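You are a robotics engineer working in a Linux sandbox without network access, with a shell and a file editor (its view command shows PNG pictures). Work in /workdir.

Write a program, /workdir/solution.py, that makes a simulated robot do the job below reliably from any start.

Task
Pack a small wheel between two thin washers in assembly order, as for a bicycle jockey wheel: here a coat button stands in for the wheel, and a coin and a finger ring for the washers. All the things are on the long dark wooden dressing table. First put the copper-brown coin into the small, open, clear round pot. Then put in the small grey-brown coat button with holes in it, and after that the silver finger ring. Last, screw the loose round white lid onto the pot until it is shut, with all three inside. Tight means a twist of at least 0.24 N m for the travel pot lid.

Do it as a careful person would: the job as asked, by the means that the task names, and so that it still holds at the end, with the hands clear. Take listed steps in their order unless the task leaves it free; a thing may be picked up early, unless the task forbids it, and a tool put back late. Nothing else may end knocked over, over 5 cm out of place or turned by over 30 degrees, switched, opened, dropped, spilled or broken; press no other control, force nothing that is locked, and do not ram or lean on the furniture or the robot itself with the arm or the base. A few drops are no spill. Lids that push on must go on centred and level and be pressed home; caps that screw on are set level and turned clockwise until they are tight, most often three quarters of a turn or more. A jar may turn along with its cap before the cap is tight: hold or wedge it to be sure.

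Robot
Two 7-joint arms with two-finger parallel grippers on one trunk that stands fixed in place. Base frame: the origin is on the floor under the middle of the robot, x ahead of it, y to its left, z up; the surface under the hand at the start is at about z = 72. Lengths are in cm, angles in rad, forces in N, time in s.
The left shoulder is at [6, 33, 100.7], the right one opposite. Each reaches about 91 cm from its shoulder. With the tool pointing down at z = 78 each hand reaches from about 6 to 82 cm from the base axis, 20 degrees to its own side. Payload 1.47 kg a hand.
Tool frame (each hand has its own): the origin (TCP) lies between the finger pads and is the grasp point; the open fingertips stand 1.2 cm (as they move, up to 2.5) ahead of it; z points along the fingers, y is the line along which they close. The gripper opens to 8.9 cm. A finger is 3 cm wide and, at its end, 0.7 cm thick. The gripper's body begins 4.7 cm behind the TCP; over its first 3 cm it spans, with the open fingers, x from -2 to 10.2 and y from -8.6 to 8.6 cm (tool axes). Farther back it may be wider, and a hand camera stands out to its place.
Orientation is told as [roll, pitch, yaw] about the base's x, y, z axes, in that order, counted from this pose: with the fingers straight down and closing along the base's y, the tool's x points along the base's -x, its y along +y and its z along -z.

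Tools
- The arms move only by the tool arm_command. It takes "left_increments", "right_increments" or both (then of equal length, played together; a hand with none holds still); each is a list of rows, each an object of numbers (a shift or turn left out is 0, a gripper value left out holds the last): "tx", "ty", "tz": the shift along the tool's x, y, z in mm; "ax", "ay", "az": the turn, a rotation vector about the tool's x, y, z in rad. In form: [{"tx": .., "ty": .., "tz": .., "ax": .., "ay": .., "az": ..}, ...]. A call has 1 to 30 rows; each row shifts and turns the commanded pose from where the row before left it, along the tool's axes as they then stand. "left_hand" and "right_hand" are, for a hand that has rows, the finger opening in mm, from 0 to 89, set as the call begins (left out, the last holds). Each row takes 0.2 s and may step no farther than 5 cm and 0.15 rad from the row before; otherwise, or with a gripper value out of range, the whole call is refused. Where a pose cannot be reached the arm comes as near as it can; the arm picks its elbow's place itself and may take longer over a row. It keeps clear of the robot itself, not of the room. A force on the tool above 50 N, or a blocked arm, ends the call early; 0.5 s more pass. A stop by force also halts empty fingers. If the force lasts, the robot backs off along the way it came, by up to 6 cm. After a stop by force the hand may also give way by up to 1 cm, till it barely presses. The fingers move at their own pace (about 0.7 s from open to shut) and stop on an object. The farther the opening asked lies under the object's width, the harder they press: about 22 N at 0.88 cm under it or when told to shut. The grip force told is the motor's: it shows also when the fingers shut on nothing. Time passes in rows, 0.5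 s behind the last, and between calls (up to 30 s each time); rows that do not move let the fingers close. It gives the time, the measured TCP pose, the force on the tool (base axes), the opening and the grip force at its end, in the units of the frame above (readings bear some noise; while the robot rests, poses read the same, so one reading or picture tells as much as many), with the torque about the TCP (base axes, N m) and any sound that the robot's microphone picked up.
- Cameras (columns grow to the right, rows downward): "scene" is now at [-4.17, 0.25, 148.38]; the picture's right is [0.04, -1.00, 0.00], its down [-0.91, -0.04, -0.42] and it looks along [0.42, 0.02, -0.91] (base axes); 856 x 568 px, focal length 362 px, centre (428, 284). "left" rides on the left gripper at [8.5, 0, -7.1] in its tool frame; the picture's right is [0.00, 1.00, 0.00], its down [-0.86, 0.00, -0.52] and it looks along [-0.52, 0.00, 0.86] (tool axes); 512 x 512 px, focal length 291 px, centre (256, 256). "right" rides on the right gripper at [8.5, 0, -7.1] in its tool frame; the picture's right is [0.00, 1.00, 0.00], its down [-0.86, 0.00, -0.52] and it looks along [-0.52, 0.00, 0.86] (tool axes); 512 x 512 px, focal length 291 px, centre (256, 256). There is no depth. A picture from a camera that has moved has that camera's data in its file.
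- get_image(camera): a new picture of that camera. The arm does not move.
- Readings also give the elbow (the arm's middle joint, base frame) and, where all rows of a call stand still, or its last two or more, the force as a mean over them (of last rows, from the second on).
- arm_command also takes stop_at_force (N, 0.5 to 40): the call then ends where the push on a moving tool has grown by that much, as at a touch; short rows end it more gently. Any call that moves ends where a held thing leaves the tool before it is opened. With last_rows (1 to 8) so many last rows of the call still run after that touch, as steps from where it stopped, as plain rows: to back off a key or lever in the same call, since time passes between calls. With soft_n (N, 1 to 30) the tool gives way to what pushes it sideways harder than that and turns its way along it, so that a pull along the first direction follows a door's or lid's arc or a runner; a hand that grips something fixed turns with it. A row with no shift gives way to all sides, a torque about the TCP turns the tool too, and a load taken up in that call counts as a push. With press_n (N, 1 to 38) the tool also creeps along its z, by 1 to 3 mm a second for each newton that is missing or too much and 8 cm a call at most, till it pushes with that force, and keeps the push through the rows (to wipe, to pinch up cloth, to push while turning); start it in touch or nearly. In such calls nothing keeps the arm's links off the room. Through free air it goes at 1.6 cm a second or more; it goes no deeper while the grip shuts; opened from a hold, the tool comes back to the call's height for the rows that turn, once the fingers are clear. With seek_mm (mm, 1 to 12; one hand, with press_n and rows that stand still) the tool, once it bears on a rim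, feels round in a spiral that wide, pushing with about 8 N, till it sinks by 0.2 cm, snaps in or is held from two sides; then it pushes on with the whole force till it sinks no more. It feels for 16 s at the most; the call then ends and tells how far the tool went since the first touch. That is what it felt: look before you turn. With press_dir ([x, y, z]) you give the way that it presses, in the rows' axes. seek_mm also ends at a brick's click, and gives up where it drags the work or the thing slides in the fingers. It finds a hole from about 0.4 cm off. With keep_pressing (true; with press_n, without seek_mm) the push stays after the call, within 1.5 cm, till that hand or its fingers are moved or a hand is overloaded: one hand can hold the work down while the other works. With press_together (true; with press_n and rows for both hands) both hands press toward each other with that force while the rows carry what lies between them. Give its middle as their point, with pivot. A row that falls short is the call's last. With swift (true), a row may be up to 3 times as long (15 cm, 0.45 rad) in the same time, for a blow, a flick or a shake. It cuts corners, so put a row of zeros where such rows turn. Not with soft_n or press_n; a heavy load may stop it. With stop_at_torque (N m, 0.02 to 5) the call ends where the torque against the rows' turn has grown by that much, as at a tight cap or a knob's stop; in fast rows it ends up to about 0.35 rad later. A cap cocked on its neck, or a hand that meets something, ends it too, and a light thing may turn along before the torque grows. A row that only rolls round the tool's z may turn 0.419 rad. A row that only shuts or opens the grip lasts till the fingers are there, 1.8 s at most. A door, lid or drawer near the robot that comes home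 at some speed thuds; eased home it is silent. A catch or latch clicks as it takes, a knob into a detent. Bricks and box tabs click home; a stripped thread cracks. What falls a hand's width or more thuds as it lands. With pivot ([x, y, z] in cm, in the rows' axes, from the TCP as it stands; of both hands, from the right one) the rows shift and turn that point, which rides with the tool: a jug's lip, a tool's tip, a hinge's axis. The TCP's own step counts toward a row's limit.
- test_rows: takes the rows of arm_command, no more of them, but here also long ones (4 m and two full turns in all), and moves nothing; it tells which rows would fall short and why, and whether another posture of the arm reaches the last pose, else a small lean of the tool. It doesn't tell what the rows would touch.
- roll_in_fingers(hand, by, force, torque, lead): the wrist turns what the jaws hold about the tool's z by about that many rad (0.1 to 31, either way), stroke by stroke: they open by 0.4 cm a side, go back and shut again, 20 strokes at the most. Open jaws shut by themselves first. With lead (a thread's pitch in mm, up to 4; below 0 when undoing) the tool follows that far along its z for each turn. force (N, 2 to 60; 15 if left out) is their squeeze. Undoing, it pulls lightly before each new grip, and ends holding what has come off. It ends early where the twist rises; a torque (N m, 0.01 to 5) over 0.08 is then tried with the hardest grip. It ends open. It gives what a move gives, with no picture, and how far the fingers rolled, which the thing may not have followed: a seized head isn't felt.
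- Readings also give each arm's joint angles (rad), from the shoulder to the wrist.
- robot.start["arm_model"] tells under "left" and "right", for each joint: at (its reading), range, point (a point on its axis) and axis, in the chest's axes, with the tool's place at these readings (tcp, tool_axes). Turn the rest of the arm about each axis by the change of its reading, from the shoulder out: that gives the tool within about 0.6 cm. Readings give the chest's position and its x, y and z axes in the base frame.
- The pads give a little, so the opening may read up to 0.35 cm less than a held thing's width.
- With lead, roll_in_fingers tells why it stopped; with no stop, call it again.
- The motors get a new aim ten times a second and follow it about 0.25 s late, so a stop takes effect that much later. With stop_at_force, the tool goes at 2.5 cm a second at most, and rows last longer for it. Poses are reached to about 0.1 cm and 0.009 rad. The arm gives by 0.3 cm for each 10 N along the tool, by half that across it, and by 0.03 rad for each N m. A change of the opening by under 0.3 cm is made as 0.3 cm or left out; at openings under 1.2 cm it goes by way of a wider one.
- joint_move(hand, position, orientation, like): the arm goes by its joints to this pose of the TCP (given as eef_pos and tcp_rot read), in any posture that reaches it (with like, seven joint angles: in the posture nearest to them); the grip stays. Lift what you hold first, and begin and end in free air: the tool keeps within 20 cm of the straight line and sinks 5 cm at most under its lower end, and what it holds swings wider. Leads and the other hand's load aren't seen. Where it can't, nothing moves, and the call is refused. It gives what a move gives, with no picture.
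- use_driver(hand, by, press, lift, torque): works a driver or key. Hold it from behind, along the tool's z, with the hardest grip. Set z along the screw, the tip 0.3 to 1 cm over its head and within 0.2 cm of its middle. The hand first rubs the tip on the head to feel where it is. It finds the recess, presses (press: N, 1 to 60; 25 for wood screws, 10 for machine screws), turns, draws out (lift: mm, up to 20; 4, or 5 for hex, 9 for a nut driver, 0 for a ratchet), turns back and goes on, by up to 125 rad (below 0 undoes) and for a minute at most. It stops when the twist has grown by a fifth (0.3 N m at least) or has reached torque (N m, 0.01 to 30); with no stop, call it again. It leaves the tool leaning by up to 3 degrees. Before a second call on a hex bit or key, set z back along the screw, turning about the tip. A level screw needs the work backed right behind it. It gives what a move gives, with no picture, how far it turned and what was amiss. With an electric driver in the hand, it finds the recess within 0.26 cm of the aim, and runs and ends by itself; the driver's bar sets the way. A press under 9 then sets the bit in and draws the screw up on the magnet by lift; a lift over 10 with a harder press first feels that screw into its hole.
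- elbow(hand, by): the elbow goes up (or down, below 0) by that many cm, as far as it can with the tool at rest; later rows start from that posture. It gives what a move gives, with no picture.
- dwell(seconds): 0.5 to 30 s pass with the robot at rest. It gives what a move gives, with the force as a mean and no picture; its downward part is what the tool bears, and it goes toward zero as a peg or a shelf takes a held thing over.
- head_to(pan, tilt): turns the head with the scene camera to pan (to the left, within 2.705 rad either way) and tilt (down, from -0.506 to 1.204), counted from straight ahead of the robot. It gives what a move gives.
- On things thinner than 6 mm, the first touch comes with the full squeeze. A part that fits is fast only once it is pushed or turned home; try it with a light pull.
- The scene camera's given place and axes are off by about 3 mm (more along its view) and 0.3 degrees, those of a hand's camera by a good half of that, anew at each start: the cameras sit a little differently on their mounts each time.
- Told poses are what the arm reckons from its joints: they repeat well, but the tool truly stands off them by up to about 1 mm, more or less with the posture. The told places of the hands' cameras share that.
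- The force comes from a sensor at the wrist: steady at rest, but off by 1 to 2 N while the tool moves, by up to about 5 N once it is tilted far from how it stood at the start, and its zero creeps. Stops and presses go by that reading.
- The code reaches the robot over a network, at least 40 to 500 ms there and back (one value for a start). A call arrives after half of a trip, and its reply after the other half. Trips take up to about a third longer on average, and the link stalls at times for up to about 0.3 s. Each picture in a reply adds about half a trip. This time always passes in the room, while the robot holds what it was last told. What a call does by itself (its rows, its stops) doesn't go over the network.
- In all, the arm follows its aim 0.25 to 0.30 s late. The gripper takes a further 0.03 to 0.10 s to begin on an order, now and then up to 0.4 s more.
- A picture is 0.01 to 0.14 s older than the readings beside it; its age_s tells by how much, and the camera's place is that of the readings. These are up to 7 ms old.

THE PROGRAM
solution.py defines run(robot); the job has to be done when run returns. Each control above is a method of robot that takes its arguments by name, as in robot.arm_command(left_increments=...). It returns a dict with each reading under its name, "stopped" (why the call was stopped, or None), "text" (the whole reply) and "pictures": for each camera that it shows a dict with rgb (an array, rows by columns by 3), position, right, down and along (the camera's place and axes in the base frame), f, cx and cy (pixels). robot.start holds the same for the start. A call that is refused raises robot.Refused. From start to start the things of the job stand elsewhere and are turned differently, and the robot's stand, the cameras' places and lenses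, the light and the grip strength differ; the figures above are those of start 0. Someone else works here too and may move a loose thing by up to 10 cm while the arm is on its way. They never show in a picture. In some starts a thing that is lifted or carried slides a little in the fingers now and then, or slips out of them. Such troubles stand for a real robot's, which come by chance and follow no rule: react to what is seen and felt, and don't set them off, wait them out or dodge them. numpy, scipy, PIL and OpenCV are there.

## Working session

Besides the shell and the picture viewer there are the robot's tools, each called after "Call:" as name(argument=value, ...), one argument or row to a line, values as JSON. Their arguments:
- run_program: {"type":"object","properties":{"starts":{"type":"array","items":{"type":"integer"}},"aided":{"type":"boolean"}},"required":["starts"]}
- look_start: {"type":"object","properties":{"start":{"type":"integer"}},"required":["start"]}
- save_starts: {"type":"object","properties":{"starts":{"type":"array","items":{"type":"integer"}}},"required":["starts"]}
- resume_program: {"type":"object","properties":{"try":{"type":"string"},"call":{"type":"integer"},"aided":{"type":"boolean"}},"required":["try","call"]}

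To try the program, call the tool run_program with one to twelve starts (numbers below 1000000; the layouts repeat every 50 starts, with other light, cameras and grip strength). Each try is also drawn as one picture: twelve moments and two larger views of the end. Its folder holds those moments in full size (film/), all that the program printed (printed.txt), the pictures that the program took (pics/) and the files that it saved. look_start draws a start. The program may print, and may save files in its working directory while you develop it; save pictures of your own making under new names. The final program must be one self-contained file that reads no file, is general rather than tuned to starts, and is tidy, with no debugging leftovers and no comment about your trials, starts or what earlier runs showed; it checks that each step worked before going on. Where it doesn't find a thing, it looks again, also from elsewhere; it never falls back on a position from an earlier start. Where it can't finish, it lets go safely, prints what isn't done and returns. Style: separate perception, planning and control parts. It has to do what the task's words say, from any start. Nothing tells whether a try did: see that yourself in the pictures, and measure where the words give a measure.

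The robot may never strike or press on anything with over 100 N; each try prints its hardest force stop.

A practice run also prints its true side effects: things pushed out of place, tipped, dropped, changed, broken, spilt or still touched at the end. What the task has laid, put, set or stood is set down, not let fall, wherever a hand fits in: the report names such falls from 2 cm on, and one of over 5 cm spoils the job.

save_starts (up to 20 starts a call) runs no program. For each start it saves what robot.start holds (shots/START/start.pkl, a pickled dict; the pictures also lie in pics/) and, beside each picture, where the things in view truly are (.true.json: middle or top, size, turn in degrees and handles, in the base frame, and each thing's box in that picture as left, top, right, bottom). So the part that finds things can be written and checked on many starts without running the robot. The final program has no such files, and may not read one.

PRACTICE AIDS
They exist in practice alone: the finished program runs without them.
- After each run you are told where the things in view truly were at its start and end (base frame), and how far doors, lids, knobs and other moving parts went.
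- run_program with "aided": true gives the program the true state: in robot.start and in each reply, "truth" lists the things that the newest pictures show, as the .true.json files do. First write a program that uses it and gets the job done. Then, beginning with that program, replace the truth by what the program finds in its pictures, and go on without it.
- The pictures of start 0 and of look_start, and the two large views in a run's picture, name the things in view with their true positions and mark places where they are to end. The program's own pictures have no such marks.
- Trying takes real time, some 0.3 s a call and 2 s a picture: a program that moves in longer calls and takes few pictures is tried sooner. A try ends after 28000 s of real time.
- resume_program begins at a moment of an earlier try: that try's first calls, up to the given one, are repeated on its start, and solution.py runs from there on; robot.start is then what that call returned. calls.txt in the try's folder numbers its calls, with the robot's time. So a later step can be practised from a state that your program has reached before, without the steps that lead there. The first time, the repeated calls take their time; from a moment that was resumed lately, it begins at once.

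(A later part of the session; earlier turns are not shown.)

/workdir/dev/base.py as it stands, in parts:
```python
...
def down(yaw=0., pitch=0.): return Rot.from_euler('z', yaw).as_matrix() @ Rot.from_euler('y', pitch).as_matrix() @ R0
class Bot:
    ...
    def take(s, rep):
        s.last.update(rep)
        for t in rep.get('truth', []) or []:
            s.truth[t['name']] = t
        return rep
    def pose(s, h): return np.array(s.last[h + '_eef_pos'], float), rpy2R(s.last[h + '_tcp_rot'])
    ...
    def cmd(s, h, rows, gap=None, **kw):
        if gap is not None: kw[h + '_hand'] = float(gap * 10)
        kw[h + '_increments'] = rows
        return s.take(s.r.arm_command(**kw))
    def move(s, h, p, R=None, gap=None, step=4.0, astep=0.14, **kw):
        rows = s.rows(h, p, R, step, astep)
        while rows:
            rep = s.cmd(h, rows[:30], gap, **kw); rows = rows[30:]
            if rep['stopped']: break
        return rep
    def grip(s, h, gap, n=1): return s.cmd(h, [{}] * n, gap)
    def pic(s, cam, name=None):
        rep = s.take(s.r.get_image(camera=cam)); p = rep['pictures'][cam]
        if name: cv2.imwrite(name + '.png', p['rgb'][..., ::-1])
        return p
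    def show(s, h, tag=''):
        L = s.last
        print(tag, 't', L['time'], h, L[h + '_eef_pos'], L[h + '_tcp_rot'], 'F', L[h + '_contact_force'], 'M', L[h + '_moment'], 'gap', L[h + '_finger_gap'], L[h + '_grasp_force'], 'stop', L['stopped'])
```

Call:
run_program(
  starts=[0],
  aided=true,
)

```text
start 0: the program ran to its end; ended at 80 s after 59 calls; force stops 0; side effects: none; picture: runs/003_start0/film.png
truly, at the start (base frame, cm): coin middle [47.0, 18.0, 72.1], turned -90.0 degrees; travel pot middle [40.4, -5.1, 75.1], turned -92.0 degrees; coat button middle [49.0, -6.9, 72.2], turned 59.0 degrees; finger ring middle [48.2, -18.9, 72.1], turned 26.0 degrees; toner cap middle [68.8, -21.6, 84.4], turned -40.0 degrees; travel pot lid middle [55.0, -8.0, 72.7], turned -90.0 degrees; powder brush middle [67.3, 3.3, 73.2], turned -32.0 degrees; toner bottle middle [68.8, -21.6, 79.0], turned -40.0 degrees; coral lip tint cap middle [70.0, -13.7, 80.4], turned -78.0 degrees
truly, at the end (base frame, cm): coin middle [47.0, 18.0, 72.1], turned -90.0 degrees; travel pot middle [40.4, -5.1, 75.1], turned -92.0 degrees; coat button middle [49.0, -6.9, 72.2], turned 59.0 degrees; travel pot lid middle [55.0, -8.0, 72.7], turned -90.0 degrees; coral lip tint cap middle [70.0, -13.7, 80.4], turned -78.0 degrees; coral lip tint middle [70.0, -13.7, 75.8], turned -78.0 degrees; sun cream tube middle [71.2, -18.1, 77.9], turned 105.0 degrees; powder brush middle [67.3, 3.3, 73.2], turned -32.0 degrees; serum cap middle [75.7, -14.3, 81.0], turned -160.0 degrees; eye cream jar lid middle [70.6, -26.3, 76.2], turned -90.0 degrees; serum bottle middle [75.7, -14.3, 77.2], turned -160.0 degrees; eye cream jar middle [70.6, -26.3, 74.5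], turned -90.0 degrees; hair brush middle [73.5, 3.0, 73.2], turned -86.0 degrees; hair dryer middle [80.8, 29.3, 75.4], turned 90.0 degrees; top chest drawer middle [56.2, 8.9, 58.8], slid to 0.0 (shut 0.0, open 32.8); hair mist bottle button middle [82.4, -12.4, 83.6], slid to -0.0 (shut 0.0, open 0.5)
truly, parts that move: top chest drawer slides from 0 (shut) to 328 (open) mm: 0 at the start, 0 to 0 on the way, 0 at the end; hair dryer switch slides from 0 (shut) to 14 (open) mm: -0 at the start, -0 to -0 on the way, -0 at the end; channel down button slides from 0 (shut) to 2 (open) mm: -0 at the start, -0 to -0 on the way, -0 at the end; channel up button slides from 0 (shut) to 2 (open) mm: -0 at the start, -0 to -0 on the way, -0 at the end; middle chest drawer slides from 0 (shut) to 328 (open) mm: 0 at the start, 0 to 0 on the way, 0 at the end; hair mist bottle button slides from 0 (shut) to 5 (open) mm: -0 at the start, -0 to -0 on the way, -0 at the end
 left [53.07, 20.93, 74.46] [-0.002, 0.005, 0.005] F [-0.2, 0.2, 0.5] M [0.0, -0.02, 0.0] gap 3.4 0.2 stop None
touch 2.4 t 32.2 left [52.97, 21.01, 74.52] [0.0, -0.001, -0.003] F [-0.4, 0.1, 0.5] M [0.0, -0.04, 0.0] gap 2.4 0.1 stop stopped in row 10 (left hand): the force on the tool changed by as much as was asked; the commanded pose now lies on the row's line, as far along as the tool got
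dwell t 33.3 left [52.97, 21.01, 74.53] [0.0, -0.003, -0.005] F [-0.3, 0.2, 0.2] M [-0.01, -0.04, 0.01] gap 2.4 0.1 stop None
touch 1.8 t 38.1 left [53.01, 21.06, 74.52] [0.0, -0.002, 0.005] F [0.0, 0.1, 0.3] M [-0.01, -0.01, 0.0] gap 1.8 0.0 stop stopped in row 10 (left hand): the force on the tool changed by as much as was asked; the commanded pose now lies on the row's line, as far along as the tool got
dwell t 39.2 left [53.0, 21.06, 74.52] [0.0, -0.003, 0.004] F [-0.1, 0.0, 0.0] M [0.0, -0.01, 0.01] gap 1.8 0.0 stop None
touch 1.2 t 43.9 left [53.03, 20.98, 74.5] [0.0, 0.002, -0.006] F [-0.1, 0.2, 0.4] M [-0.02, 0.0, 0.0] gap 1.2 0.2 stop stopped in row 10 (left hand): the force on the tool changed by as much as was asked; the commanded pose now lies on the row's line, as far along as the tool got
dwell t 45.0 left [53.04, 20.98, 74.5] [0.0, 0.002, -0.006] F [0.0, 0.2, 0.2] M [-0.03, 0.01, 0.0] gap 1.2 0.0 stop None
touch 0 t 49.8 left [52.99, 20.98, 74.43] [0.0, 0.002, 0.0] F [-0.2, 0.2, 0.6] M [-0.02, -0.02, 0.01] gap 0.0 17.6 stop stopped in row 10 (left hand): the force on the tool changed by as much as was asked; the commanded pose now lies on the row's line, as far along as the tool got
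dwell t 50.9 left [53.0, 20.98, 74.43] [0.0, 0.002, 0.0] F [-0.2, 0.0, 0.4] M [-0.01, -0.01, 0.0] gap 0.0 18.0 stop None
travel pot t 55.8 right [40.42, -5.04, 82.2] [-0.002, -0.001, -0.002] F [0.0, 0.2, 0.1] M [-0.03, 0.0, 0.0] gap 6.48 0.0 stop None
travel pot lid t 60.2 right [54.99, -7.9, 77.5] [0.0, 0.0, 0.0] F [0.1, -0.1, 0.1] M [0.02, 0.01, -0.02] gap 6.48 0.0 stop None
coat button t 64.5 right [48.94, -7.05, 76.22] [-0.002, 0.005, 0.0] F [0.2, -0.1, 0.1] M [0.01, 0.03, -0.02] gap 6.48 0.2 stop None
finger ring t 69.2 right [48.15, -18.8, 76.13] [0.005, 0.009, 0.0] F [0.2, 0.1, 0.0] M [-0.02, 0.01, -0.01] gap 6.48 0.0 stop None
 t 75.4 right [49.44, -11.14, 94.41] [0.183, -0.658, 1.016] F [0.3, -0.2, 0.1] M [0.01, 0.02, 0.03] gap 8.88 0.1 stop None
 t 79.8 left [50.04, 13.93, 91.93] [-0.003, -0.004, -1.199] F [0.0, -0.1, -0.1] M [0.03, 0.0, 0.0] gap 2.4 0.0 stop None
```

```bash
cd /workdir/runs/003_start0; ls . pics film | head -120; cut -c1-400 printed.txt | head -75; head -20 calls.txt | cut -c1-200
```

```text
.:
calls.txt
coat_button.png
coin77.png
coin84.png
film
film.png
fing_a.png
fing_b.png
finger_ring.png
pics
printed.txt
scene.png
solution.py
travel_pot.png
travel_pot_lid.png

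film:
00_0s.png
01_5s.png
02_17s.png
03_24s.png
04_29s.png
05_41s.png
06_46s.png
07_59s.png
08_65s.png
09_71s.png
10_80s.png
11_80s.png

pics:
000_left.json
000_left.png
000_right.json
000_right.png
000_scene.json
000_scene.png
002_left.json
002_left.png
004_left.json
004_left.png
049_right.json
049_right.png
054_right.json
054_right.png
059_right.json
059_right.png
063_right.json
063_right.png
068_right.json
068_right.png
071_right.json
071_right.png
072_scene.json
072_scene.png
[{'name': 'coin', 'centre': [47.0, 18.0, 72.1], 'size': [2.4, 2.4, 0.2], 'yaw': -90.0, 'tilt': 0, 'foot_top_z': [72.0, 72.2]}, {'name': 'travel pot', 'centre': [40.4, -5.1, 75.1], 'size': [4.9, 4.9, 6.2], 'yaw': -92.0, 'tilt': 0, 'foot_top_z': [72.0, 78.2]}, {'name': 'coat button', 'centre': [49.0, -6.9, 72.2], 'size': [1.8, 1.8, 0.4], 'yaw': 59.0, 'tilt': 0, 'foot_top_z': [72.0, 72.3]}, {'name': 
time: 2.0
left_eef_pos: [46.96, 18.02, 83.93]
left_tcp_rot: [0.0, 0.0, 0.002]
left_contact_force: [-0.1, 0.0, 0.0]
left_moment: [0.01, -0.03, 0.0]
left_finger_gap: 5.0
left_grasp_force: 0.0
left_joint angles: [0.637, 0.091, -0.288, 2.342, 0.04, 0.716, -2.819]
left_elbow: [13.01, 29.58, 129.4]
right_eef_pos: [39.2, -24.63, 110.28]
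right_tcp_rot: [0.0, -0.002, -0.002]
right_contact_force: [0.0, 0.0, 0.0]
right_moment: [0.0, -0.01, 0.01]
right_finger_gap: 8.88
right_grasp_force: 0.1
right_joint angles: [1.333, -0.695, -0.721, 2.058, -0.438, 1.634, -2.429]
right_elbow: [5.68, -49.1, 125.69]
left joints allow a turn about the tool's z of: [0.175, -5.934]
chest position: [-0.01, 0.0, 100.69]
chest axes: [[1.0, 0.0, 0.0], [0.0, 1.0, 0.0], [0.0, 0.0, 1.0]]
head pan, tilt: [0.042, 1.14]
dict_keys(['stopped', 'text', 'time', 'left_eef_pos', 'left_tcp_rot', 'left_contact_force', 'left_moment', 'left_finger_gap', 'left_grasp_force', 'left_joint angles', 'left_elbow', 'right_eef_pos', 'right_tcp_rot', 'right_contact_force', 'right_moment', 'right_finger_gap', 'right_grasp_force', 'right_joint angles', 'right_elbow', "left joints allow a turn about the tool's z of", 'chest position', 
 t 3.2 left [47.1, 18.02, 77.05] [0.0, 0.0, 0.002] F [0.0, 0.1, 0.0] M [0.0, 0.0, 0.0] gap 3.4 0.1 stop None
touch 8.9 t 9.0 left [52.93, 20.9, 73.21] [0.0, 0.001, -0.004] F [0.4, 0.0, 0.5] M [-0.02, 0.02, 0.01] gap 8.88 0.2 stop stopped in row 16 (left hand): the force on the tool changed by as much as was asked; the commanded pose now lies on the row's line, as far along as the tool got
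time: 9.0
left_eef_pos: [52.93, 20.9, 73.21]
left_tcp_rot: [0.0, 0.001, -0.004]
left_contact_force: [0.4, 0.0, 0.5]
left_moment: [-0.02, 0.02, 0.01]
left_finger_gap: 8.88
left_grasp_force: 0.2
left_joint angles: [0.286, 0.469, -0.031, 2.182, 0.031, 0.492, -2.915]
left_elbow: [23.3, 28.1, 124.5]
right_eef_pos: [39.21, -24.63, 110.28]
right_tcp_rot: [0.0, -0.002, -0.002]
right_contact_force: [-0.1, 0.0, -0.1]
right_moment: [0.0, -0.02, 0.0]
right_finger_gap: 8.88
right_grasp_force: 0.2
right_joint angles: [1.333, -0.695, -0.721, 2.058, -0.438, 1.634, -2.431]
right_elbow: [5.68, -49.1, 125.69]
left joints allow a turn about the tool's z of: [0.873, -6.283]
chest position: [-0.01, 0.0, 100.69]
chest axes: [[1.0, 0.0, 0.0], [0.0, 1.0, 0.0], [0.0, 0.0, 1.0]]
head pan, tilt: [0.042, 1.14]
stopped in row 16 (left hand): the force on the tool changed by as much as was asked; the commanded pose now lies on the row's line, as far along as the tool got
dwell t 10.1 left [52.92, 20.9, 73.21] [0.0, 0.001, -0.004] F [0.4, 0.0, 0.5] M [-0.01, 0.03, 0.01] gap 8.88 0.3 stop None
touch 6 t 15.0 left [53.05, 21.06, 74.08] [0.0, 0.002, 0.005] F [-0.3, 0.0, 0.3] M [0.02, -0.03, 0.01] gap 6.0 0.0 stop stopped in row 12 (left hand): the force on the tool changed by as much as was asked; the commanded pose now lies on the row's line, as far along as the tool got
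dwell t 16.1 left [53.04, 21.06, 74.08] [0.0, 0.0, 0.005] F [-0.2, 0.0, 0.2] M [0.01, -0.04, 0.0] gap 6.0 0.1 stop None
touch 4.7 t 21.0 left [52.91, 21.0, 74.33] [0.0, -0.002, -0.005] F [0.1, 0.0, 0.2] M [0.01, 0.01, -0.01] gap 4.67 0.1 stop stopped in row 11 (left hand): the force on the tool changed by as much as was asked; the commanded pose now lies on the row's line, as far along as the tool got
dwell t 22.1 left [52.91, 21.0, 74.33] [0.0, -0.004, -0.005] F [0.1, 0.1, 0.2] M [0.0, 0.02, 0.0] gap 4.67 0.1 stop None
touch 3.4 t 26.9 left [53.06, 20.94, 74.46] [0.0, 0.005, 0.005] F [-0.2, 0.3, 0.6] M [0.0, 0.0, 0.0] gap 3.4 0.1 stop stopped in row 10 (left hand): the force on the tool changed by as much as was asked; the commanded pose now lies on the row's line, as far along as the tool got
dwell t 28.0 left [53.07, 20.93, 74.46] [-0.002, 0.005, 0.005] F [-0.2, 0.2, 0.5] M [0.0, -0.02, 0.0] gap 3.4 0.2 stop None
touch 2.4 t 32.2 left [52.97, 21.01, 74.52] [0.0, -0.001, -0.003] F [-0.4, 0.1, 0.5] M [0.0, -0.04, 0.0] gap 2.4 0.1 stop stopped in row 10 (left hand): the force on the tool changed by as much as was asked; the commanded pose now lies on the row's line, as far along as the tool got
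dwell t 33.3 left [52.97, 21.01, 74.53] [0.0, -0.003, -0.005] F [-0.3, 0.2, 0.2] M [-0.01, -0.04, 0.01] gap 2.4 0.1 stop None
touch 1.8 t 38.1 left [53.01, 21.06, 74.52] [0.0, -0.002, 0.005] F [0.0, 0.1, 0.3] M [-0.01, -0.01, 0.0] gap 1.8 0.0 stop stopped in row 10 (left hand): the force on the tool changed by as much as was asked; the commanded pose now lies on the row's line, as far along as the tool got
dwell t 39.2 left [53.0, 21.06, 74.52] [0.0, -0.003, 0.004] F [-0.1, 0.0, 0.0] M [0.0, -0.01, 0.01] gap 1.8 0.0 stop None
touch 1.2 t 43.9 left [53.03, 20.98, 74.5] [0.0, 0.002, -0.006] F [-0.1, 0.2, 0.4] M [-0.02, 0.0, 0.0] gap 1.2 0.2 stop stopped in row 10 (left hand): the force on the tool changed by as much as was asked; the commanded pose now lies on the row's line, as far along as the tool got
dwell t 45.0 left [53.04, 20.98, 74.5] [0.0, 0.002, -0.006] F [0.0, 0.2, 0.2] M [-0.03, 0.01, 0.0] gap 1.2 0.0 stop None
touch 0 t 49.8 left [52.99, 20.98, 74.43] [0.0, 0.002, 0.0] F [-0.2, 0.2, 0.6] M [-0.02, -0.02, 0.01] gap 0.0 17.6 stop stopped in row 10 (left hand): the force on the tool changed by as much as was asked; the commanded pose now lies on the row's line, as far along as the tool got
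dwell t 50.9 left [53.0, 20.98, 74.43] [0.0, 0.002, 0.0] F [-0.2, 0.0, 0.4] M [-0.01, -0.01, 0.0] gap 0.0 18.0 stop None
travel pot t 55.8 right [40.42, -5.04, 82.2] [-0.002, -0.001, -0.002] F [0.0, 0.2, 0.1] M [-0.03, 0.0, 0.0] gap 6.48 0.0 stop None
travel pot lid t 60.2 right [54.99, -7.9, 77.5] [0.0, 0.0, 0.0] F [0.1, -0.1, 0.1] M [0.02, 0.01, -0.02] gap 6.48 0.0 stop None
coat button t 64.5 right [48.94, -7.05, 76.22] [-0.002, 0.005, 0.0] F [0.2, -0.1, 0.1] M [0.01, 0.03, -0.02] gap 6.48 0.2 stop None
finger ring t 69.2 right [48.15, -18.8, 76.13] [0.005, 0.009, 0.0] F [0.2, 0.1, 0.0] M [-0.02, 0.01, -0.01] gap 6.48 0.0 stop None
 t 75.4 right [49.44, -11.14, 94.41] [0.183, -0.658, 1.016] F [0.3, -0.2, 0.1] M [0.01, 0.02, 0.03] gap 8.88 0.1 stop None
 t 79.8 left [50.04, 13.93, 91.93] [-0.003, -0.004, -1.199] F [0.0, -0.1, -0.1] M [0.03, 0.0, 0.0] gap 2.4 0.0 stop None
1 2.0 s arm_command
2 2.1 s get_image
3 3.2 s arm_command
4 3.3 s get_image
5 4.4 s arm_command
6 5.2 s arm_command
7 9.0 s arm_command
8 10.1 s dwell
9 11.1 s arm_command
10 11.9 s arm_command
11 15.0 s arm_command
12 16.1 s dwell
13 17.5 s arm_command
14 18.3 s arm_command
15 21.0 s arm_command
16 22.1 s dwell
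17 23.5 s arm_command
18 24.4 s arm_command
19 26.9 s arm_command
20 28.0 s dwell
```

```bash
cd /workdir; cat > mos.py <<'E'
import sys
from PIL import Image, ImageDraw
def mosaic(files,out,cols=3,size=None,crop=None):
    ims=[Image.open(f).convert('RGB') for f in files]
    if crop: ims=[i.crop(crop) for i in ims]
    if size: ims=[i.resize((size,int(size*i.height/i.width)),Image.LANCZOS) for i in ims]
    w=max(i.width for i in ims);h=max(i.height for i in ims)
    W=Image.new('RGB',(w*min(cols,len(ims)),h*((len(ims)+cols-1)//cols)))
    for k,i in enumerate(ims):
        ImageDraw.Draw(i).text((3,3),'/'.join(files[k].split('/')[-3:])[-40:],fill=(255,255,0))
        W.paste(i,((k%cols)*w,(k//cols)*h))
    W.save(out)
if __name__=='__main__':
    mosaic(sys.argv[4:],sys.argv[1],int(sys.argv[2]),int(sys.argv[3]) or None)
E
cd runs/003_start0; python3 ../../mos.py /tmp/m.png 3 0 coin77.png coat_button.png finger_ring.png travel_pot.png travel_pot_lid.png fing_a.png
```

```text
(no output)
```

View /tmp/m.png

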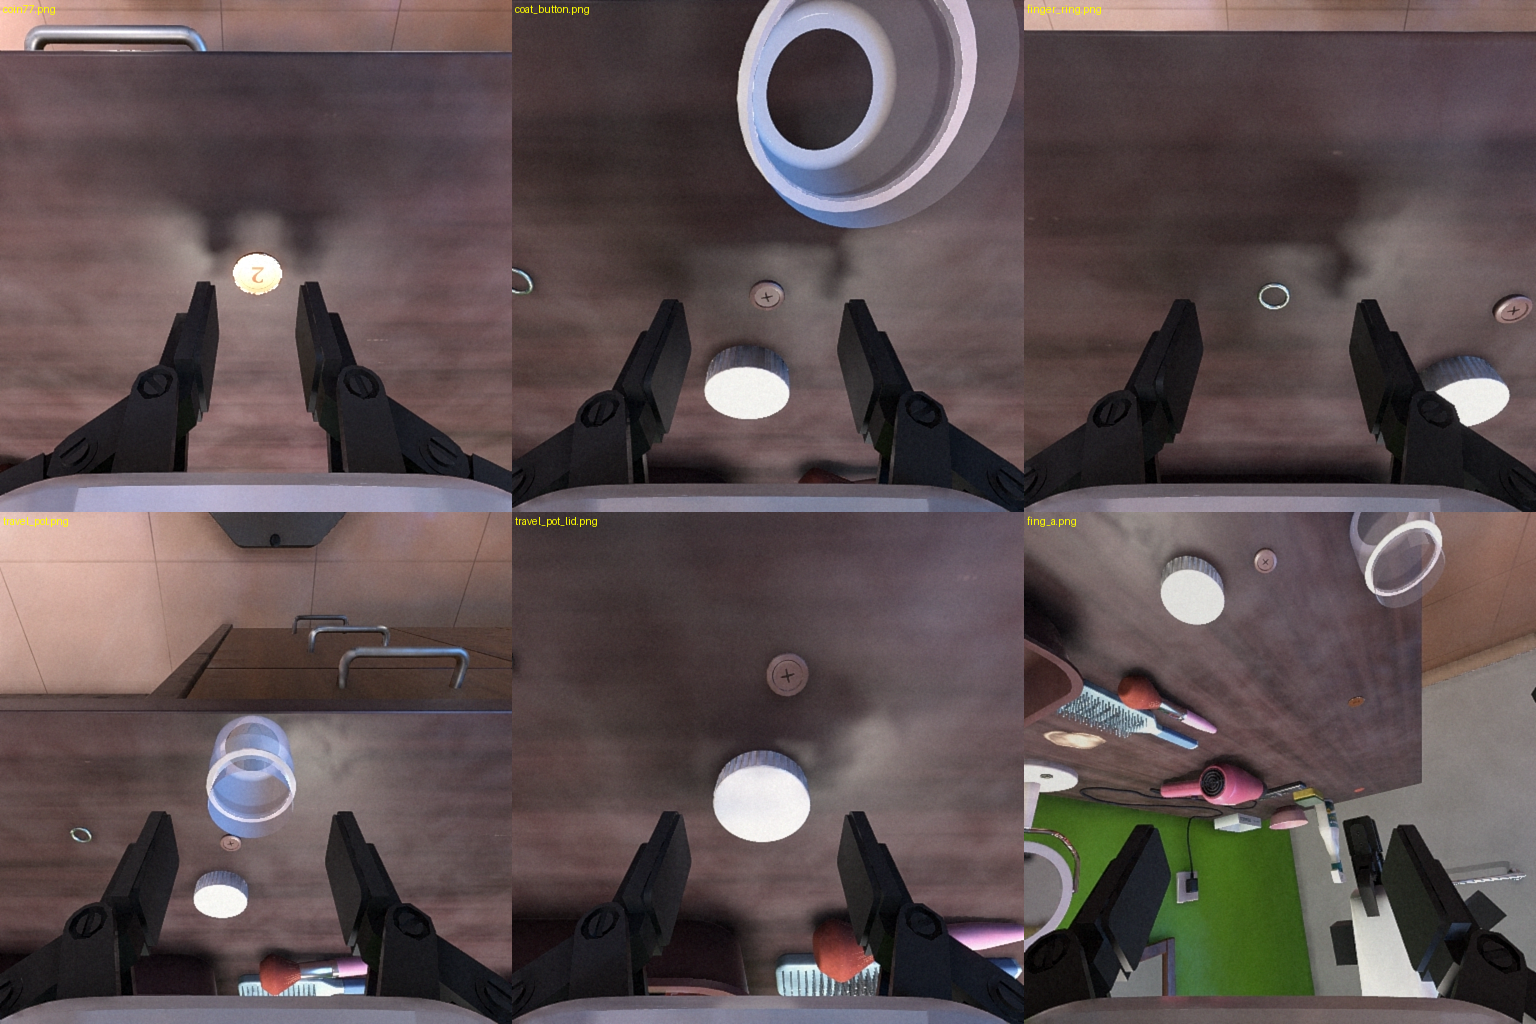

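```bash
cd /workdir; cat > viz.py <<'E'
import json, numpy as np, cv2
def load(path):
    c=json.load(open(path+'.json'))
    for k in ('position','right','down','along'): c[k]=np.array(c[k])
    c['rgb']=cv2.imread(path+'.png')[...,::-1].copy()
    return c
def proj(c,P):
    d=np.asarray(P,float)-c['position']; z=d@c['along']
    return np.stack([c['cx']+c['f']*(d@c['right'])/z, c['cy']+c['f']*(d@c['down'])/z],-1)
def circ(x,y,z,r,n=90):
    a=np.linspace(0,2*np.pi,n); return np.stack([x+r*np.cos(a),y+r*np.sin(a),np.full(n,z)],-1)
def zoom(c,box,k,curves=(),gain=1):
    x0,y0,x1,y1=box
    im=cv2.resize(c['rgb'][y0:y1,x0:x1],None,fx=k,fy=k,interpolation=cv2.INTER_CUBIC)
    im=np.clip(im*float(gain),0,255).astype(np.uint8)
    for P,col in curves:
        uv=(proj(c,P)-[x0,y0])*k
        for u,v in uv: cv2.circle(im,(int(u),int(v)),1,col,-1)
    return im
def save(name,*ims):
    h=max(i.shape[0] for i in ims)
    cv2.imwrite(name,np.hstack([np.pad(i,((0,h-i.shape[0]),(0,0),(0,0))) for i in ims])[...,::-1])
E
python3 -c "
from viz import *
c=load('runs/003_start0/pics/049_right'); d=load('runs/003_start0/pics/059_right'); e=load('runs/003_start0/pics/071_right')
cu=[(circ(40.4,-5.1,78.2,2.45),(255,0,0)),(circ(40.4,-5.1,72,2.45),(0,255,0)),(circ(40.4,-5.1,76.9,2.45),(255,255,0))]
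save('/tmp/z.png',zoom(c,(190,190,320,340),5,cu),zoom(d,(210,0,512,250),3,cu))
print(c['position'],d['position'])
"
```

```text
[31.97 -4.97 89.26] [40.51 -7.   83.35]
```

View /tmp/z.png

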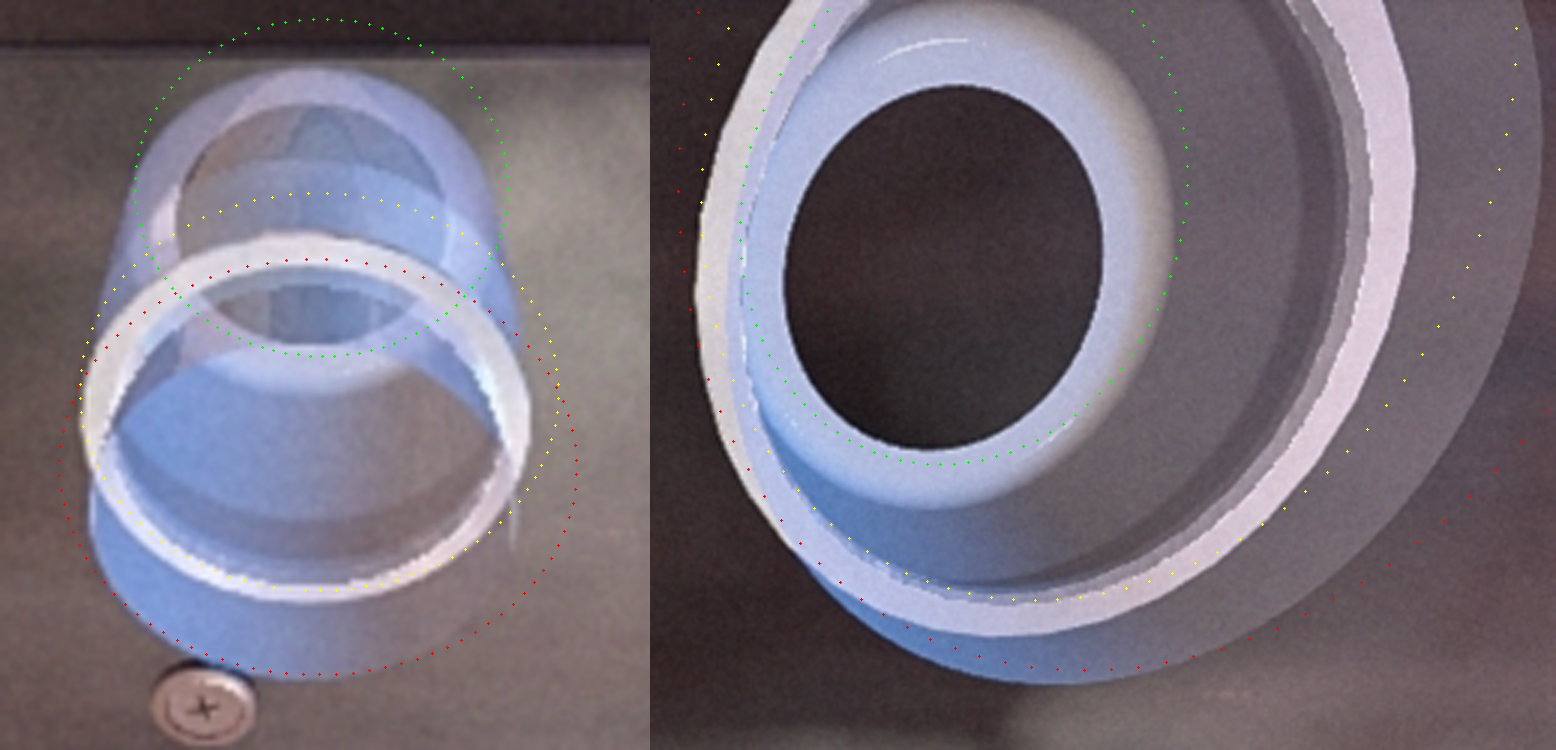

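```bash
cd /workdir
cat > dev/e2.py <<'E'
def run(robot):
    b = Bot(robot)
    pot = np.array(b.truth['travel pot']['centre'])
    def settle(h, p, R):
        for i in range(3):
            if np.linalg.norm(b.pose(h)[0] - p) < 0.06: break
            b.move(h, p, R)
    for h, n, w in (('left', 'coin', 2.4), ('right', 'coat button', 1.8), ('right', 'finger ring', 1.6)):
        c = np.array(b.truth[n]['centre'])
        b.move(h, [c[0], c[1], 86], down(0), gap=w + 1.0)
        b.move(h, [c[0], c[1], 75.2], down(0)); settle(h, np.array([c[0], c[1], 75.2]), down(0))
        b.move(h, [c[0], c[1], 74], down(0), step=0.2, stop_at_force=3); b.show(h, 'touch')
        b.grip(h, 0); b.show(h, 'grip')
        b.move(h, [c[0], c[1], 78], down(0)); b.show(h, 'lift')
        b.pic(h, n[-4:] + '_held'); print(b.truth[n])
        b.move(h, [c[0], c[1], 83], down(0))
        b.move(h, [pot[0], pot[1], 83], down(0)); b.move(h, [pot[0], pot[1], 81.5], down(0)); settle(h, np.array([pot[0], pot[1], 81.5]), down(0))
        b.pic(h, n[-4:] + '_over')
        b.move(h, [pot[0], pot[1], 76], down(0), step=0.2, stop_at_force=3); b.show(h, 'rim')
        b.pic(h, n[-4:] + '_rim'); print(b.truth[n], b.truth['travel pot'])
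        rep = b.grip(h, w + 0.4); b.show(h, 'open'); print(rep['text'][-300:])
        b.move(h, [pot[0], pot[1], 86], down(0))
        b.pic(h, n[-4:] + '_in'); print(b.truth[n], b.truth['travel pot'])
        if h == 'left': b.move(h, [42, 25, 95], down(0))
    h = 'right'
    b.move(h, [pot[0], pot[1], 81.5], down(0), gap=0); settle(h, np.array([pot[0], pot[1], 81.5]), down(0))
    b.move(h, [pot[0], pot[1], 76], down(0), step=0.2, stop_at_force=3); b.show(h, 'shut fingers')
    b.pic(h, 'deep')
    b.move(h, [pot[0], pot[1], 90], down(0))
    b.move(h, [pot[0] + 8.5, pot[1], 82], down(0), gap=8.9)
    b.pic(h, 'top')
E
cat dev/base.py dev/e2.py > solution.py
```

```text
(no output)
```

Call:
run_program(
  starts=[9],
  aided=true,
)

```text
start 9: the program ran to its end; ended at 101 s after 59 calls; force stops 0; side effects: travel pot was pushed out of place; travel pot is still touched; picture: runs/004_start9/film.png
truly, at the start (base frame, cm): coin middle [52.0, 18.0, 72.1], turned -90.0 degrees; travel pot middle [53.4, 4.6, 75.1], turned 143.0 degrees; coat button middle [48.3, -5.1, 72.2], turned -164.0 degrees; finger ring middle [52.0, -17.0, 72.1], turned -90.0 degrees; travel pot lid middle [60.0, -8.0, 72.7], turned -90.0 degrees; toner cap middle [73.8, -21.6, 84.4], turned -40.0 degrees; coral lip tint cap middle [75.0, -13.7, 80.4], turned -78.0 degrees; toner bottle middle [73.8, -21.6, 79.0], turned -40.0 degrees; sun cream tube middle [76.2, -18.1, 77.9], turned 105.0 degrees; eye cream jar lid middle [75.6, -26.3, 76.2], turned -90.0 degrees; coral lip tint middle [75.0, -13.7, 75.8], turned -78.0 degrees; violet perfume cap middle [79.0, -21.3, 78.8], turned -40.0 degrees; hair dryer middle [85.8, 29.3, 75.4], turned 90.0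 degrees; eye cream jar middle [75.6, -26.3, 74.5], turned -90.0 degrees; serum cap middle [80.7, -14.3, 81.0], turned -160.0 degrees; sun cream tube cap middle [76.2, -18.1, 73.3], turned 105.0 degrees
truly, at the end (base frame, cm): coin middle [52.0, 17.9, 72.1], turned -90.0 degrees; travel pot middle [42.0, 25.0, 93.4], turned 146.0 degrees; coat button middle [48.1, -7.7, 72.2], turned 175.0 degrees; powder brush middle [72.3, 3.3, 73.2], turned -32.0 degrees; travel pot lid middle [60.0, -8.0, 72.7], turned -90.0 degrees; hair brush middle [78.5, 3.0, 73.2], turned -86.0 degrees; coral lip tint cap middle [75.0, -13.7, 80.4], turned -78.0 degrees; coral lip tint middle [75.0, -13.7, 75.8], turned -78.0 degrees; top chest drawer middle [61.2, 8.9, 58.8], slid to 0.0 (shut 0.0, open 32.8); sun cream tube middle [76.2, -18.1, 77.9], turned 105.0 degrees; serum bottle middle [80.7, -14.3, 77.2], turned -160.0 degrees; sun cream tube cap middle [76.2, -18.1, 73.3], turned 105.0 degrees; toner bottle middle [73.8, -21.6, 79.0], turned -40.0 degrees; hair dryer middle [85.8, 29.3, 75.4], turned 90.0 degrees; hair mist bottle middle [87.4, -12.4, 77.3], turned -90.0 degrees; violet perfume middle [79.0, -21.3, 75.9], turned -40.0 degrees
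truly, parts that move: top chest drawer slides from 0 (shut) to 328 (open) mm: 0 at the start, 0 to 0 on the way, 0 at the end; hair dryer switch slides from 0 (shut) to 14 (open) mm: -0 at the start, -0 to -0 on the way, -0 at the end; middle chest drawer slides from 0 (shut) to 328 (open) mm: 0 at the start, 0 to 0 on the way, 0 at the end
0.487, 1.618, 0.461, 0.85, -2.749]
right_elbow: [19.81, -13.1, 118.0]
right joints allow a turn about the tool's z of: [6.109, -1.047]
chest position: [0.0, -0.01, 100.72]
chest axes: [[1.0, 0.0, 0.0], [0.0, 1.0, 0.0], [0.0, 0.0, 1.0]]
head pan, tilt: [-0.014, 0.953]
{'name': 'coat button', 'centre': [48.1, -7.7, 72.2], 'size': [1.8, 1.8, 0.4], 'yaw': 175.0, 'tilt': 0, 'foot_top_z': [72.0, 72.3]} {'name': 'travel pot', 'centre': [42.1, 25.0, 93.4], 'size': [4.9, 4.9, 6.2], 'yaw': 145.0, 'tilt': 0, 'foot_top_z': [90.3, 96.5]}
touch t 66.4 right [52.01, -16.86, 74.49] [0.003, 0.004, 0.0] F [0.5, -0.3, -0.2] M [0.05, 0.08, 0.0] gap 2.6 0.0 stop stopped in row 6 (right hand): the force on the tool changed by as much as was asked; the commanded pose now lies on the row's line, as far along as the tool got
grip t 67.7 right [52.07, -16.95, 74.63] [0.004, 0.002, 0.0] F [-0.4, -0.8, 3.1] M [0.02, 0.01, 0.0] gap 0.0 22.4 stop None
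lift t 68.9 right [51.91, -16.97, 77.82] [-0.005, 0.002, 0.0] F [0.6, -0.4, -0.4] M [0.05, 0.09, 0.0] gap 0.0 22.2 stop stopped in row 1 (right hand): the held thing left the tool; the commanded pose is now the measured one
{'name': 'finger ring', 'centre': [52.2, -16.3, 72.1], 'size': [1.6, 1.6, 0.2], 'yaw': -76.0, 'tilt': 0, 'foot_top_z': [72.0, 72.2]}
rim t 81.1 right [53.36, 4.62, 75.86] [-0.001, 0.002, 0.0] F [0.3, -0.5, -0.3] M [0.07, 0.04, 0.0] gap 0.0 22.5 stop None
{'name': 'finger ring', 'centre': [52.2, -16.3, 72.1], 'size': [1.6, 1.6, 0.2], 'yaw': -76.0, 'tilt': 0, 'foot_top_z': [72.0, 72.2]} {'name': 'travel pot', 'centre': [42.0, 25.0, 93.4], 'size': [4.9, 4.9, 6.2], 'yaw': 145.0, 'tilt': 0, 'foot_top_z': [90.3, 96.5]}
open t 83.0 right [53.36, 4.61, 75.86] [-0.001, 0.002, 0.0] F [0.3, -0.4, -0.3] M [0.06, 0.04, 0.0] gap 2.01 0.1 stop None
t_joint angles: [0.829, 0.728, -0.188, 1.635, 0.175, 0.796, -2.576]
right_elbow: [22.5, -16.39, 119.1]
right joints allow a turn about the tool's z of: [6.109, -1.047]
chest position: [0.0, -0.01, 100.72]
chest axes: [[1.0, 0.0, 0.0], [0.0, 1.0, 0.0], [0.0, 0.0, 1.0]]
head pan, tilt: [-0.014, 0.953]
{'name': 'finger ring', 'centre': [52.2, -16.3, 72.1], 'size': [1.6, 1.6, 0.2], 'yaw': -76.0, 'tilt': 0, 'foot_top_z': [72.0, 72.2]} {'name': 'travel pot', 'centre': [42.0, 25.0, 93.4], 'size': [4.9, 4.9, 6.2], 'yaw': 145.0, 'tilt': 0, 'foot_top_z': [90.3, 96.5]}
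shut fingers t 95.2 right [53.38, 4.62, 75.96] [0.0, -0.002, 0.002] F [-0.1, -0.1, -0.3] M [0.01, -0.02, 0.0] gap 0.0 22.8 stop None
```

```bash
cd /workdir/runs/004_start9; grep -E "^(touch|grip|lift|rim|open|shut|\{)" printed.txt | cut -c1-250; python3 ../../mos.py /tmp/m.png 3 0 coin_held.png coin_rim.png coin_in.png tton_held.png ring_held.png tton_rim.png
```

```text
touch t 6.4 left [51.98, 17.92, 74.45] [0.0, -0.002, 0.002] F [0.2, 0.5, 0.8] M [-0.03, 0.03, 0.0] gap 3.4 0.1 stop stopped in row 6 (left hand): the force on the tool changed by as much as was asked; the commanded pose now lies on the row's line, as
grip t 7.9 left [52.05, 17.93, 74.63] [0.0, -0.004, 0.0] F [-0.2, 0.0, 3.9] M [0.05, -0.01, -0.01] gap 0.0 22.2 stop None
lift t 9.1 left [51.88, 18.18, 77.74] [0.0, -0.004, 0.002] F [0.1, -0.3, -0.2] M [0.05, 0.01, 0.0] gap 0.0 22.2 stop stopped in row 1 (left hand): the held thing left the tool; the commanded pose is now the measured one
{'name': 'coin', 'centre': [52.0, 17.9, 72.1], 'size': [2.4, 2.4, 0.2], 'yaw': -90.0, 'tilt': 0, 'foot_top_z': [72.0, 72.2]}
rim t 21.8 left [53.46, 4.58, 76.62] [0.0, -0.007, 0.002] F [-0.1, -0.2, 0.6] M [0.02, -0.05, 0.0] gap 0.0 22.7 stop stopped in row 27 (left hand): the force on the tool changed by as much as was asked; the commanded pose now lies on the row's line, 
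{'name': 'coin', 'centre': [52.0, 17.9, 72.1], 'size': [2.4, 2.4, 0.2], 'yaw': -90.0, 'tilt': 0, 'foot_top_z': [72.0, 72.2]} {'name': 'travel pot', 'centre': [53.4, 4.6, 75.1], 'size': [4.9, 4.9, 6.2], 'yaw': 143.0, 'tilt': 0, 'foot_top_z': [72.0, 78
open t 28.3 left [53.45, 4.58, 76.66] [-0.002, -0.007, 0.002] F [0.1, -0.2, 1.4] M [-0.01, 0.02, 0.0] gap 0.27 0.1 stop None
{'name': 'coin', 'centre': [52.0, 17.9, 72.1], 'size': [2.4, 2.4, 0.2], 'yaw': -90.0, 'tilt': 0, 'foot_top_z': [72.0, 72.2]} {'name': 'travel pot', 'centre': [53.4, 4.6, 84.4], 'size': [4.9, 4.9, 6.2], 'yaw': 144.0, 'tilt': 0, 'foot_top_z': [81.3, 87
touch t 41.6 right [48.31, -5.13, 74.47] [0.004, 0.002, -0.007] F [0.3, -0.4, 0.2] M [0.04, 0.06, 0.0] gap 2.81 0.2 stop stopped in row 6 (right hand): the force on the tool changed by as much as was asked; the commanded pose now lies on the row's li
grip t 43.2 right [48.3, -5.12, 74.5] [0.004, 0.002, -0.007] F [0.0, 0.1, 0.9] M [-0.02, 0.05, 0.0] gap 1.77 28.0 stop None
lift t 44.3 right [48.22, -5.13, 77.95] [0.004, 0.002, 0.0] F [0.2, -0.4, -0.4] M [0.05, 0.05, 0.0] gap 1.77 26.9 stop None
{'name': 'coat button', 'centre': [48.2, -5.1, 75.6], 'size': [1.8, 1.8, 0.4], 'yaw': -163.0, 'tilt': 0, 'foot_top_z': [75.5, 75.8]}
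rim t 56.2 right [53.44, 4.63, 75.9] [0.002, 0.002, 0.0] F [0.2, -0.5, -0.3] M [0.07, 0.03, 0.0] gap 0.0 23.3 stop None
{'name': 'coat button', 'centre': [48.1, -7.7, 72.2], 'size': [1.8, 1.8, 0.4], 'yaw': 175.0, 'tilt': 0, 'foot_top_z': [72.0, 72.3]} {'name': 'travel pot', 'centre': [42.1, 25.0, 93.4], 'size': [4.9, 4.9, 6.2], 'yaw': 145.0, 'tilt': 0, 'foot_top_z': [
open t 58.3 right [53.43, 4.63, 75.9] [0.002, 0.002, 0.0] F [0.1, -0.4, -0.3] M [0.05, 0.02, 0.0] gap 2.19 0.1 stop None
{'name': 'coat button', 'centre': [48.1, -7.7, 72.2], 'size': [1.8, 1.8, 0.4], 'yaw': 175.0, 'tilt': 0, 'foot_top_z': [72.0, 72.3]} {'name': 'travel pot', 'centre': [42.1, 25.0, 93.4], 'size': [4.9, 4.9, 6.2], 'yaw': 145.0, 'tilt': 0, 'foot_top_z': [
touch t 66.4 right [52.01, -16.86, 74.49] [0.003, 0.004, 0.0] F [0.5, -0.3, -0.2] M [0.05, 0.08, 0.0] gap 2.6 0.0 stop stopped in row 6 (right hand): the force on the tool changed by as much as was asked; the commanded pose now lies on the row's line
grip t 67.7 right [52.07, -16.95, 74.63] [0.004, 0.002, 0.0] F [-0.4, -0.8, 3.1] M [0.02, 0.01, 0.0] gap 0.0 22.4 stop None
lift t 68.9 right [51.91, -16.97, 77.82] [-0.005, 0.002, 0.0] F [0.6, -0.4, -0.4] M [0.05, 0.09, 0.0] gap 0.0 22.2 stop stopped in row 1 (right hand): the held thing left the tool; the commanded pose is now the measured one
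{'name': 'finger ring', 'centre': [52.2, -16.3, 72.1], 'size': [1.6, 1.6, 0.2], 'yaw': -76.0, 'tilt': 0, 'foot_top_z': [72.0, 72.2]}
rim t 81.1 right [53.36, 4.62, 75.86] [-0.001, 0.002, 0.0] F [0.3, -0.5, -0.3] M [0.07, 0.04, 0.0] gap 0.0 22.5 stop None
{'name': 'finger ring', 'centre': [52.2, -16.3, 72.1], 'size': [1.6, 1.6, 0.2], 'yaw': -76.0, 'tilt': 0, 'foot_top_z': [72.0, 72.2]} {'name': 'travel pot', 'centre': [42.0, 25.0, 93.4], 'size': [4.9, 4.9, 6.2], 'yaw': 145.0, 'tilt': 0, 'foot_top_z': 
open t 83.0 right [53.36, 4.61, 75.86] [-0.001, 0.002, 0.0] F [0.3, -0.4, -0.3] M [0.06, 0.04, 0.0] gap 2.01 0.1 stop None
{'name': 'finger ring', 'centre': [52.2, -16.3, 72.1], 'size': [1.6, 1.6, 0.2], 'yaw': -76.0, 'tilt': 0, 'foot_top_z': [72.0, 72.2]} {'name': 'travel pot', 'centre': [42.0, 25.0, 93.4], 'size': [4.9, 4.9, 6.2], 'yaw': 145.0, 'tilt': 0, 'foot_top_z': 
shut fingers t 95.2 right [53.38, 4.62, 75.96] [0.0, -0.002, 0.002] F [-0.1, -0.1, -0.3] M [0.01, -0.02, 0.0] gap 0.0 22.8 stop None
```

View /tmp/m.png

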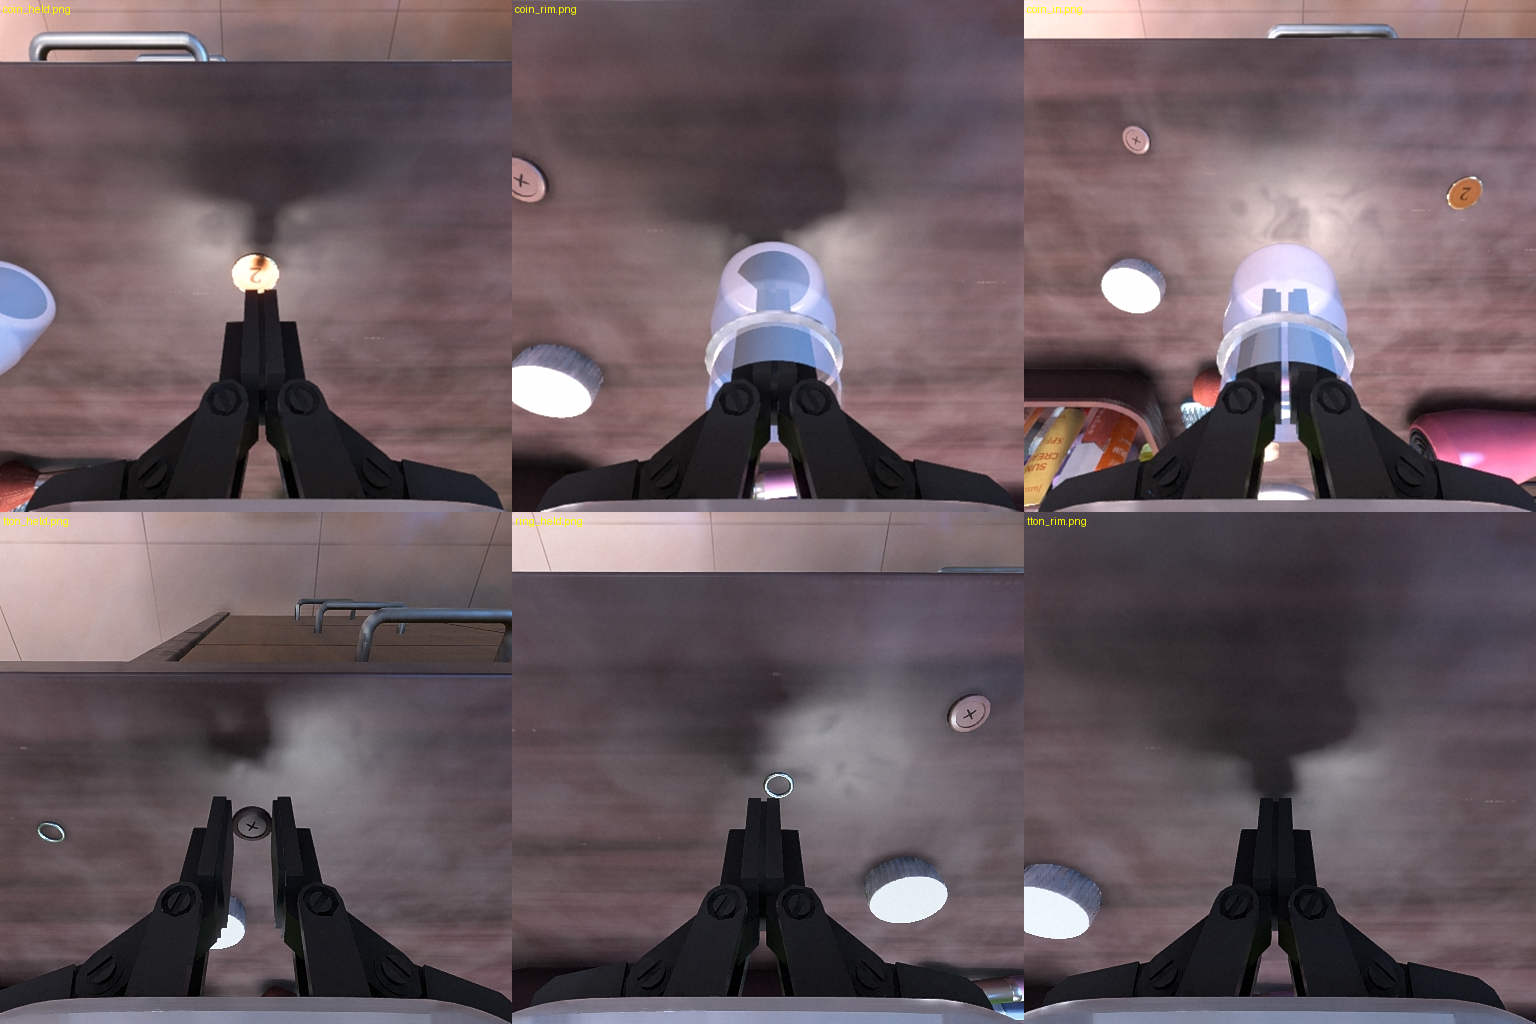

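```bash
cd /workdir
cat > dev/e3.py <<'E'
def run(robot):
    b = Bot(robot)
    def settle(h, p, R):
        for i in range(3):
            if np.linalg.norm(b.pose(h)[0] - p) < 0.06: break
            b.move(h, p, R)
    for h, n, w in (('left', 'coin', 2.4), ('right', 'finger ring', 1.6)):
        c = np.array(b.truth[n]['centre'])
        b.move(h, [c[0], c[1], 86], down(0), gap=w + 1.0)
        b.pic(h)
        for depth, g in ((0.0, w - 0.1), (0.15, w - 0.1), (0.15, w - 0.3), (0.15, 0), (0.3, w - 0.1), (0.3, w - 0.3), (0.3, 0), (0.5, 0)):
            c = np.array(b.truth[n]['centre'])
            b.move(h, [c[0], c[1], 75.0], down(0), gap=w + 0.6); settle(h, np.array([c[0], c[1], 75.0]), down(0))
            b.move(h, [c[0], c[1], 74], down(0), step=0.2, stop_at_force=2)
            z0 = b.pose(h)[0][2]
            b.cmd(h, [{'tz': depth * 10}, {}, {}]); f0 = b.last[h + '_contact_force'][2]; z1 = b.pose(h)[0][2]
            b.grip(h, g); L = b.last
            print(n, 'depth', depth, 'ask', round(g, 2), 'z0', z0, 'z1', z1, 'f0', f0, '-> z', L[h + '_eef_pos'][2], 'F', L[h + '_contact_force'], 'gap', L[h + '_finger_gap'], L[h + '_grasp_force'], end=' ')
            b.cmd(h, [{'tz': -3}] * 5); print('lift', L[h + '_finger_gap'], L[h + '_grasp_force'], L['stopped'], end=' ')
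            b.take(robot.dwell(seconds=2)); t = b.truth[n]; print(L[h + '_finger_gap'], L[h + '_eef_pos'], t['centre'], t['tilt'], t['foot_top_z'])
            p = b.pose(h)[0]
            if L[h + '_finger_gap'] > 1:
                b.move(h, [p[0], p[1], z0 + 0.1], down(0))
            b.grip(h, w + 0.6)
        b.move(h, [c[0], c[1], 90], down(0))
E
cat dev/base.py dev/e3.py > solution.py
```

```text
(no output)
```

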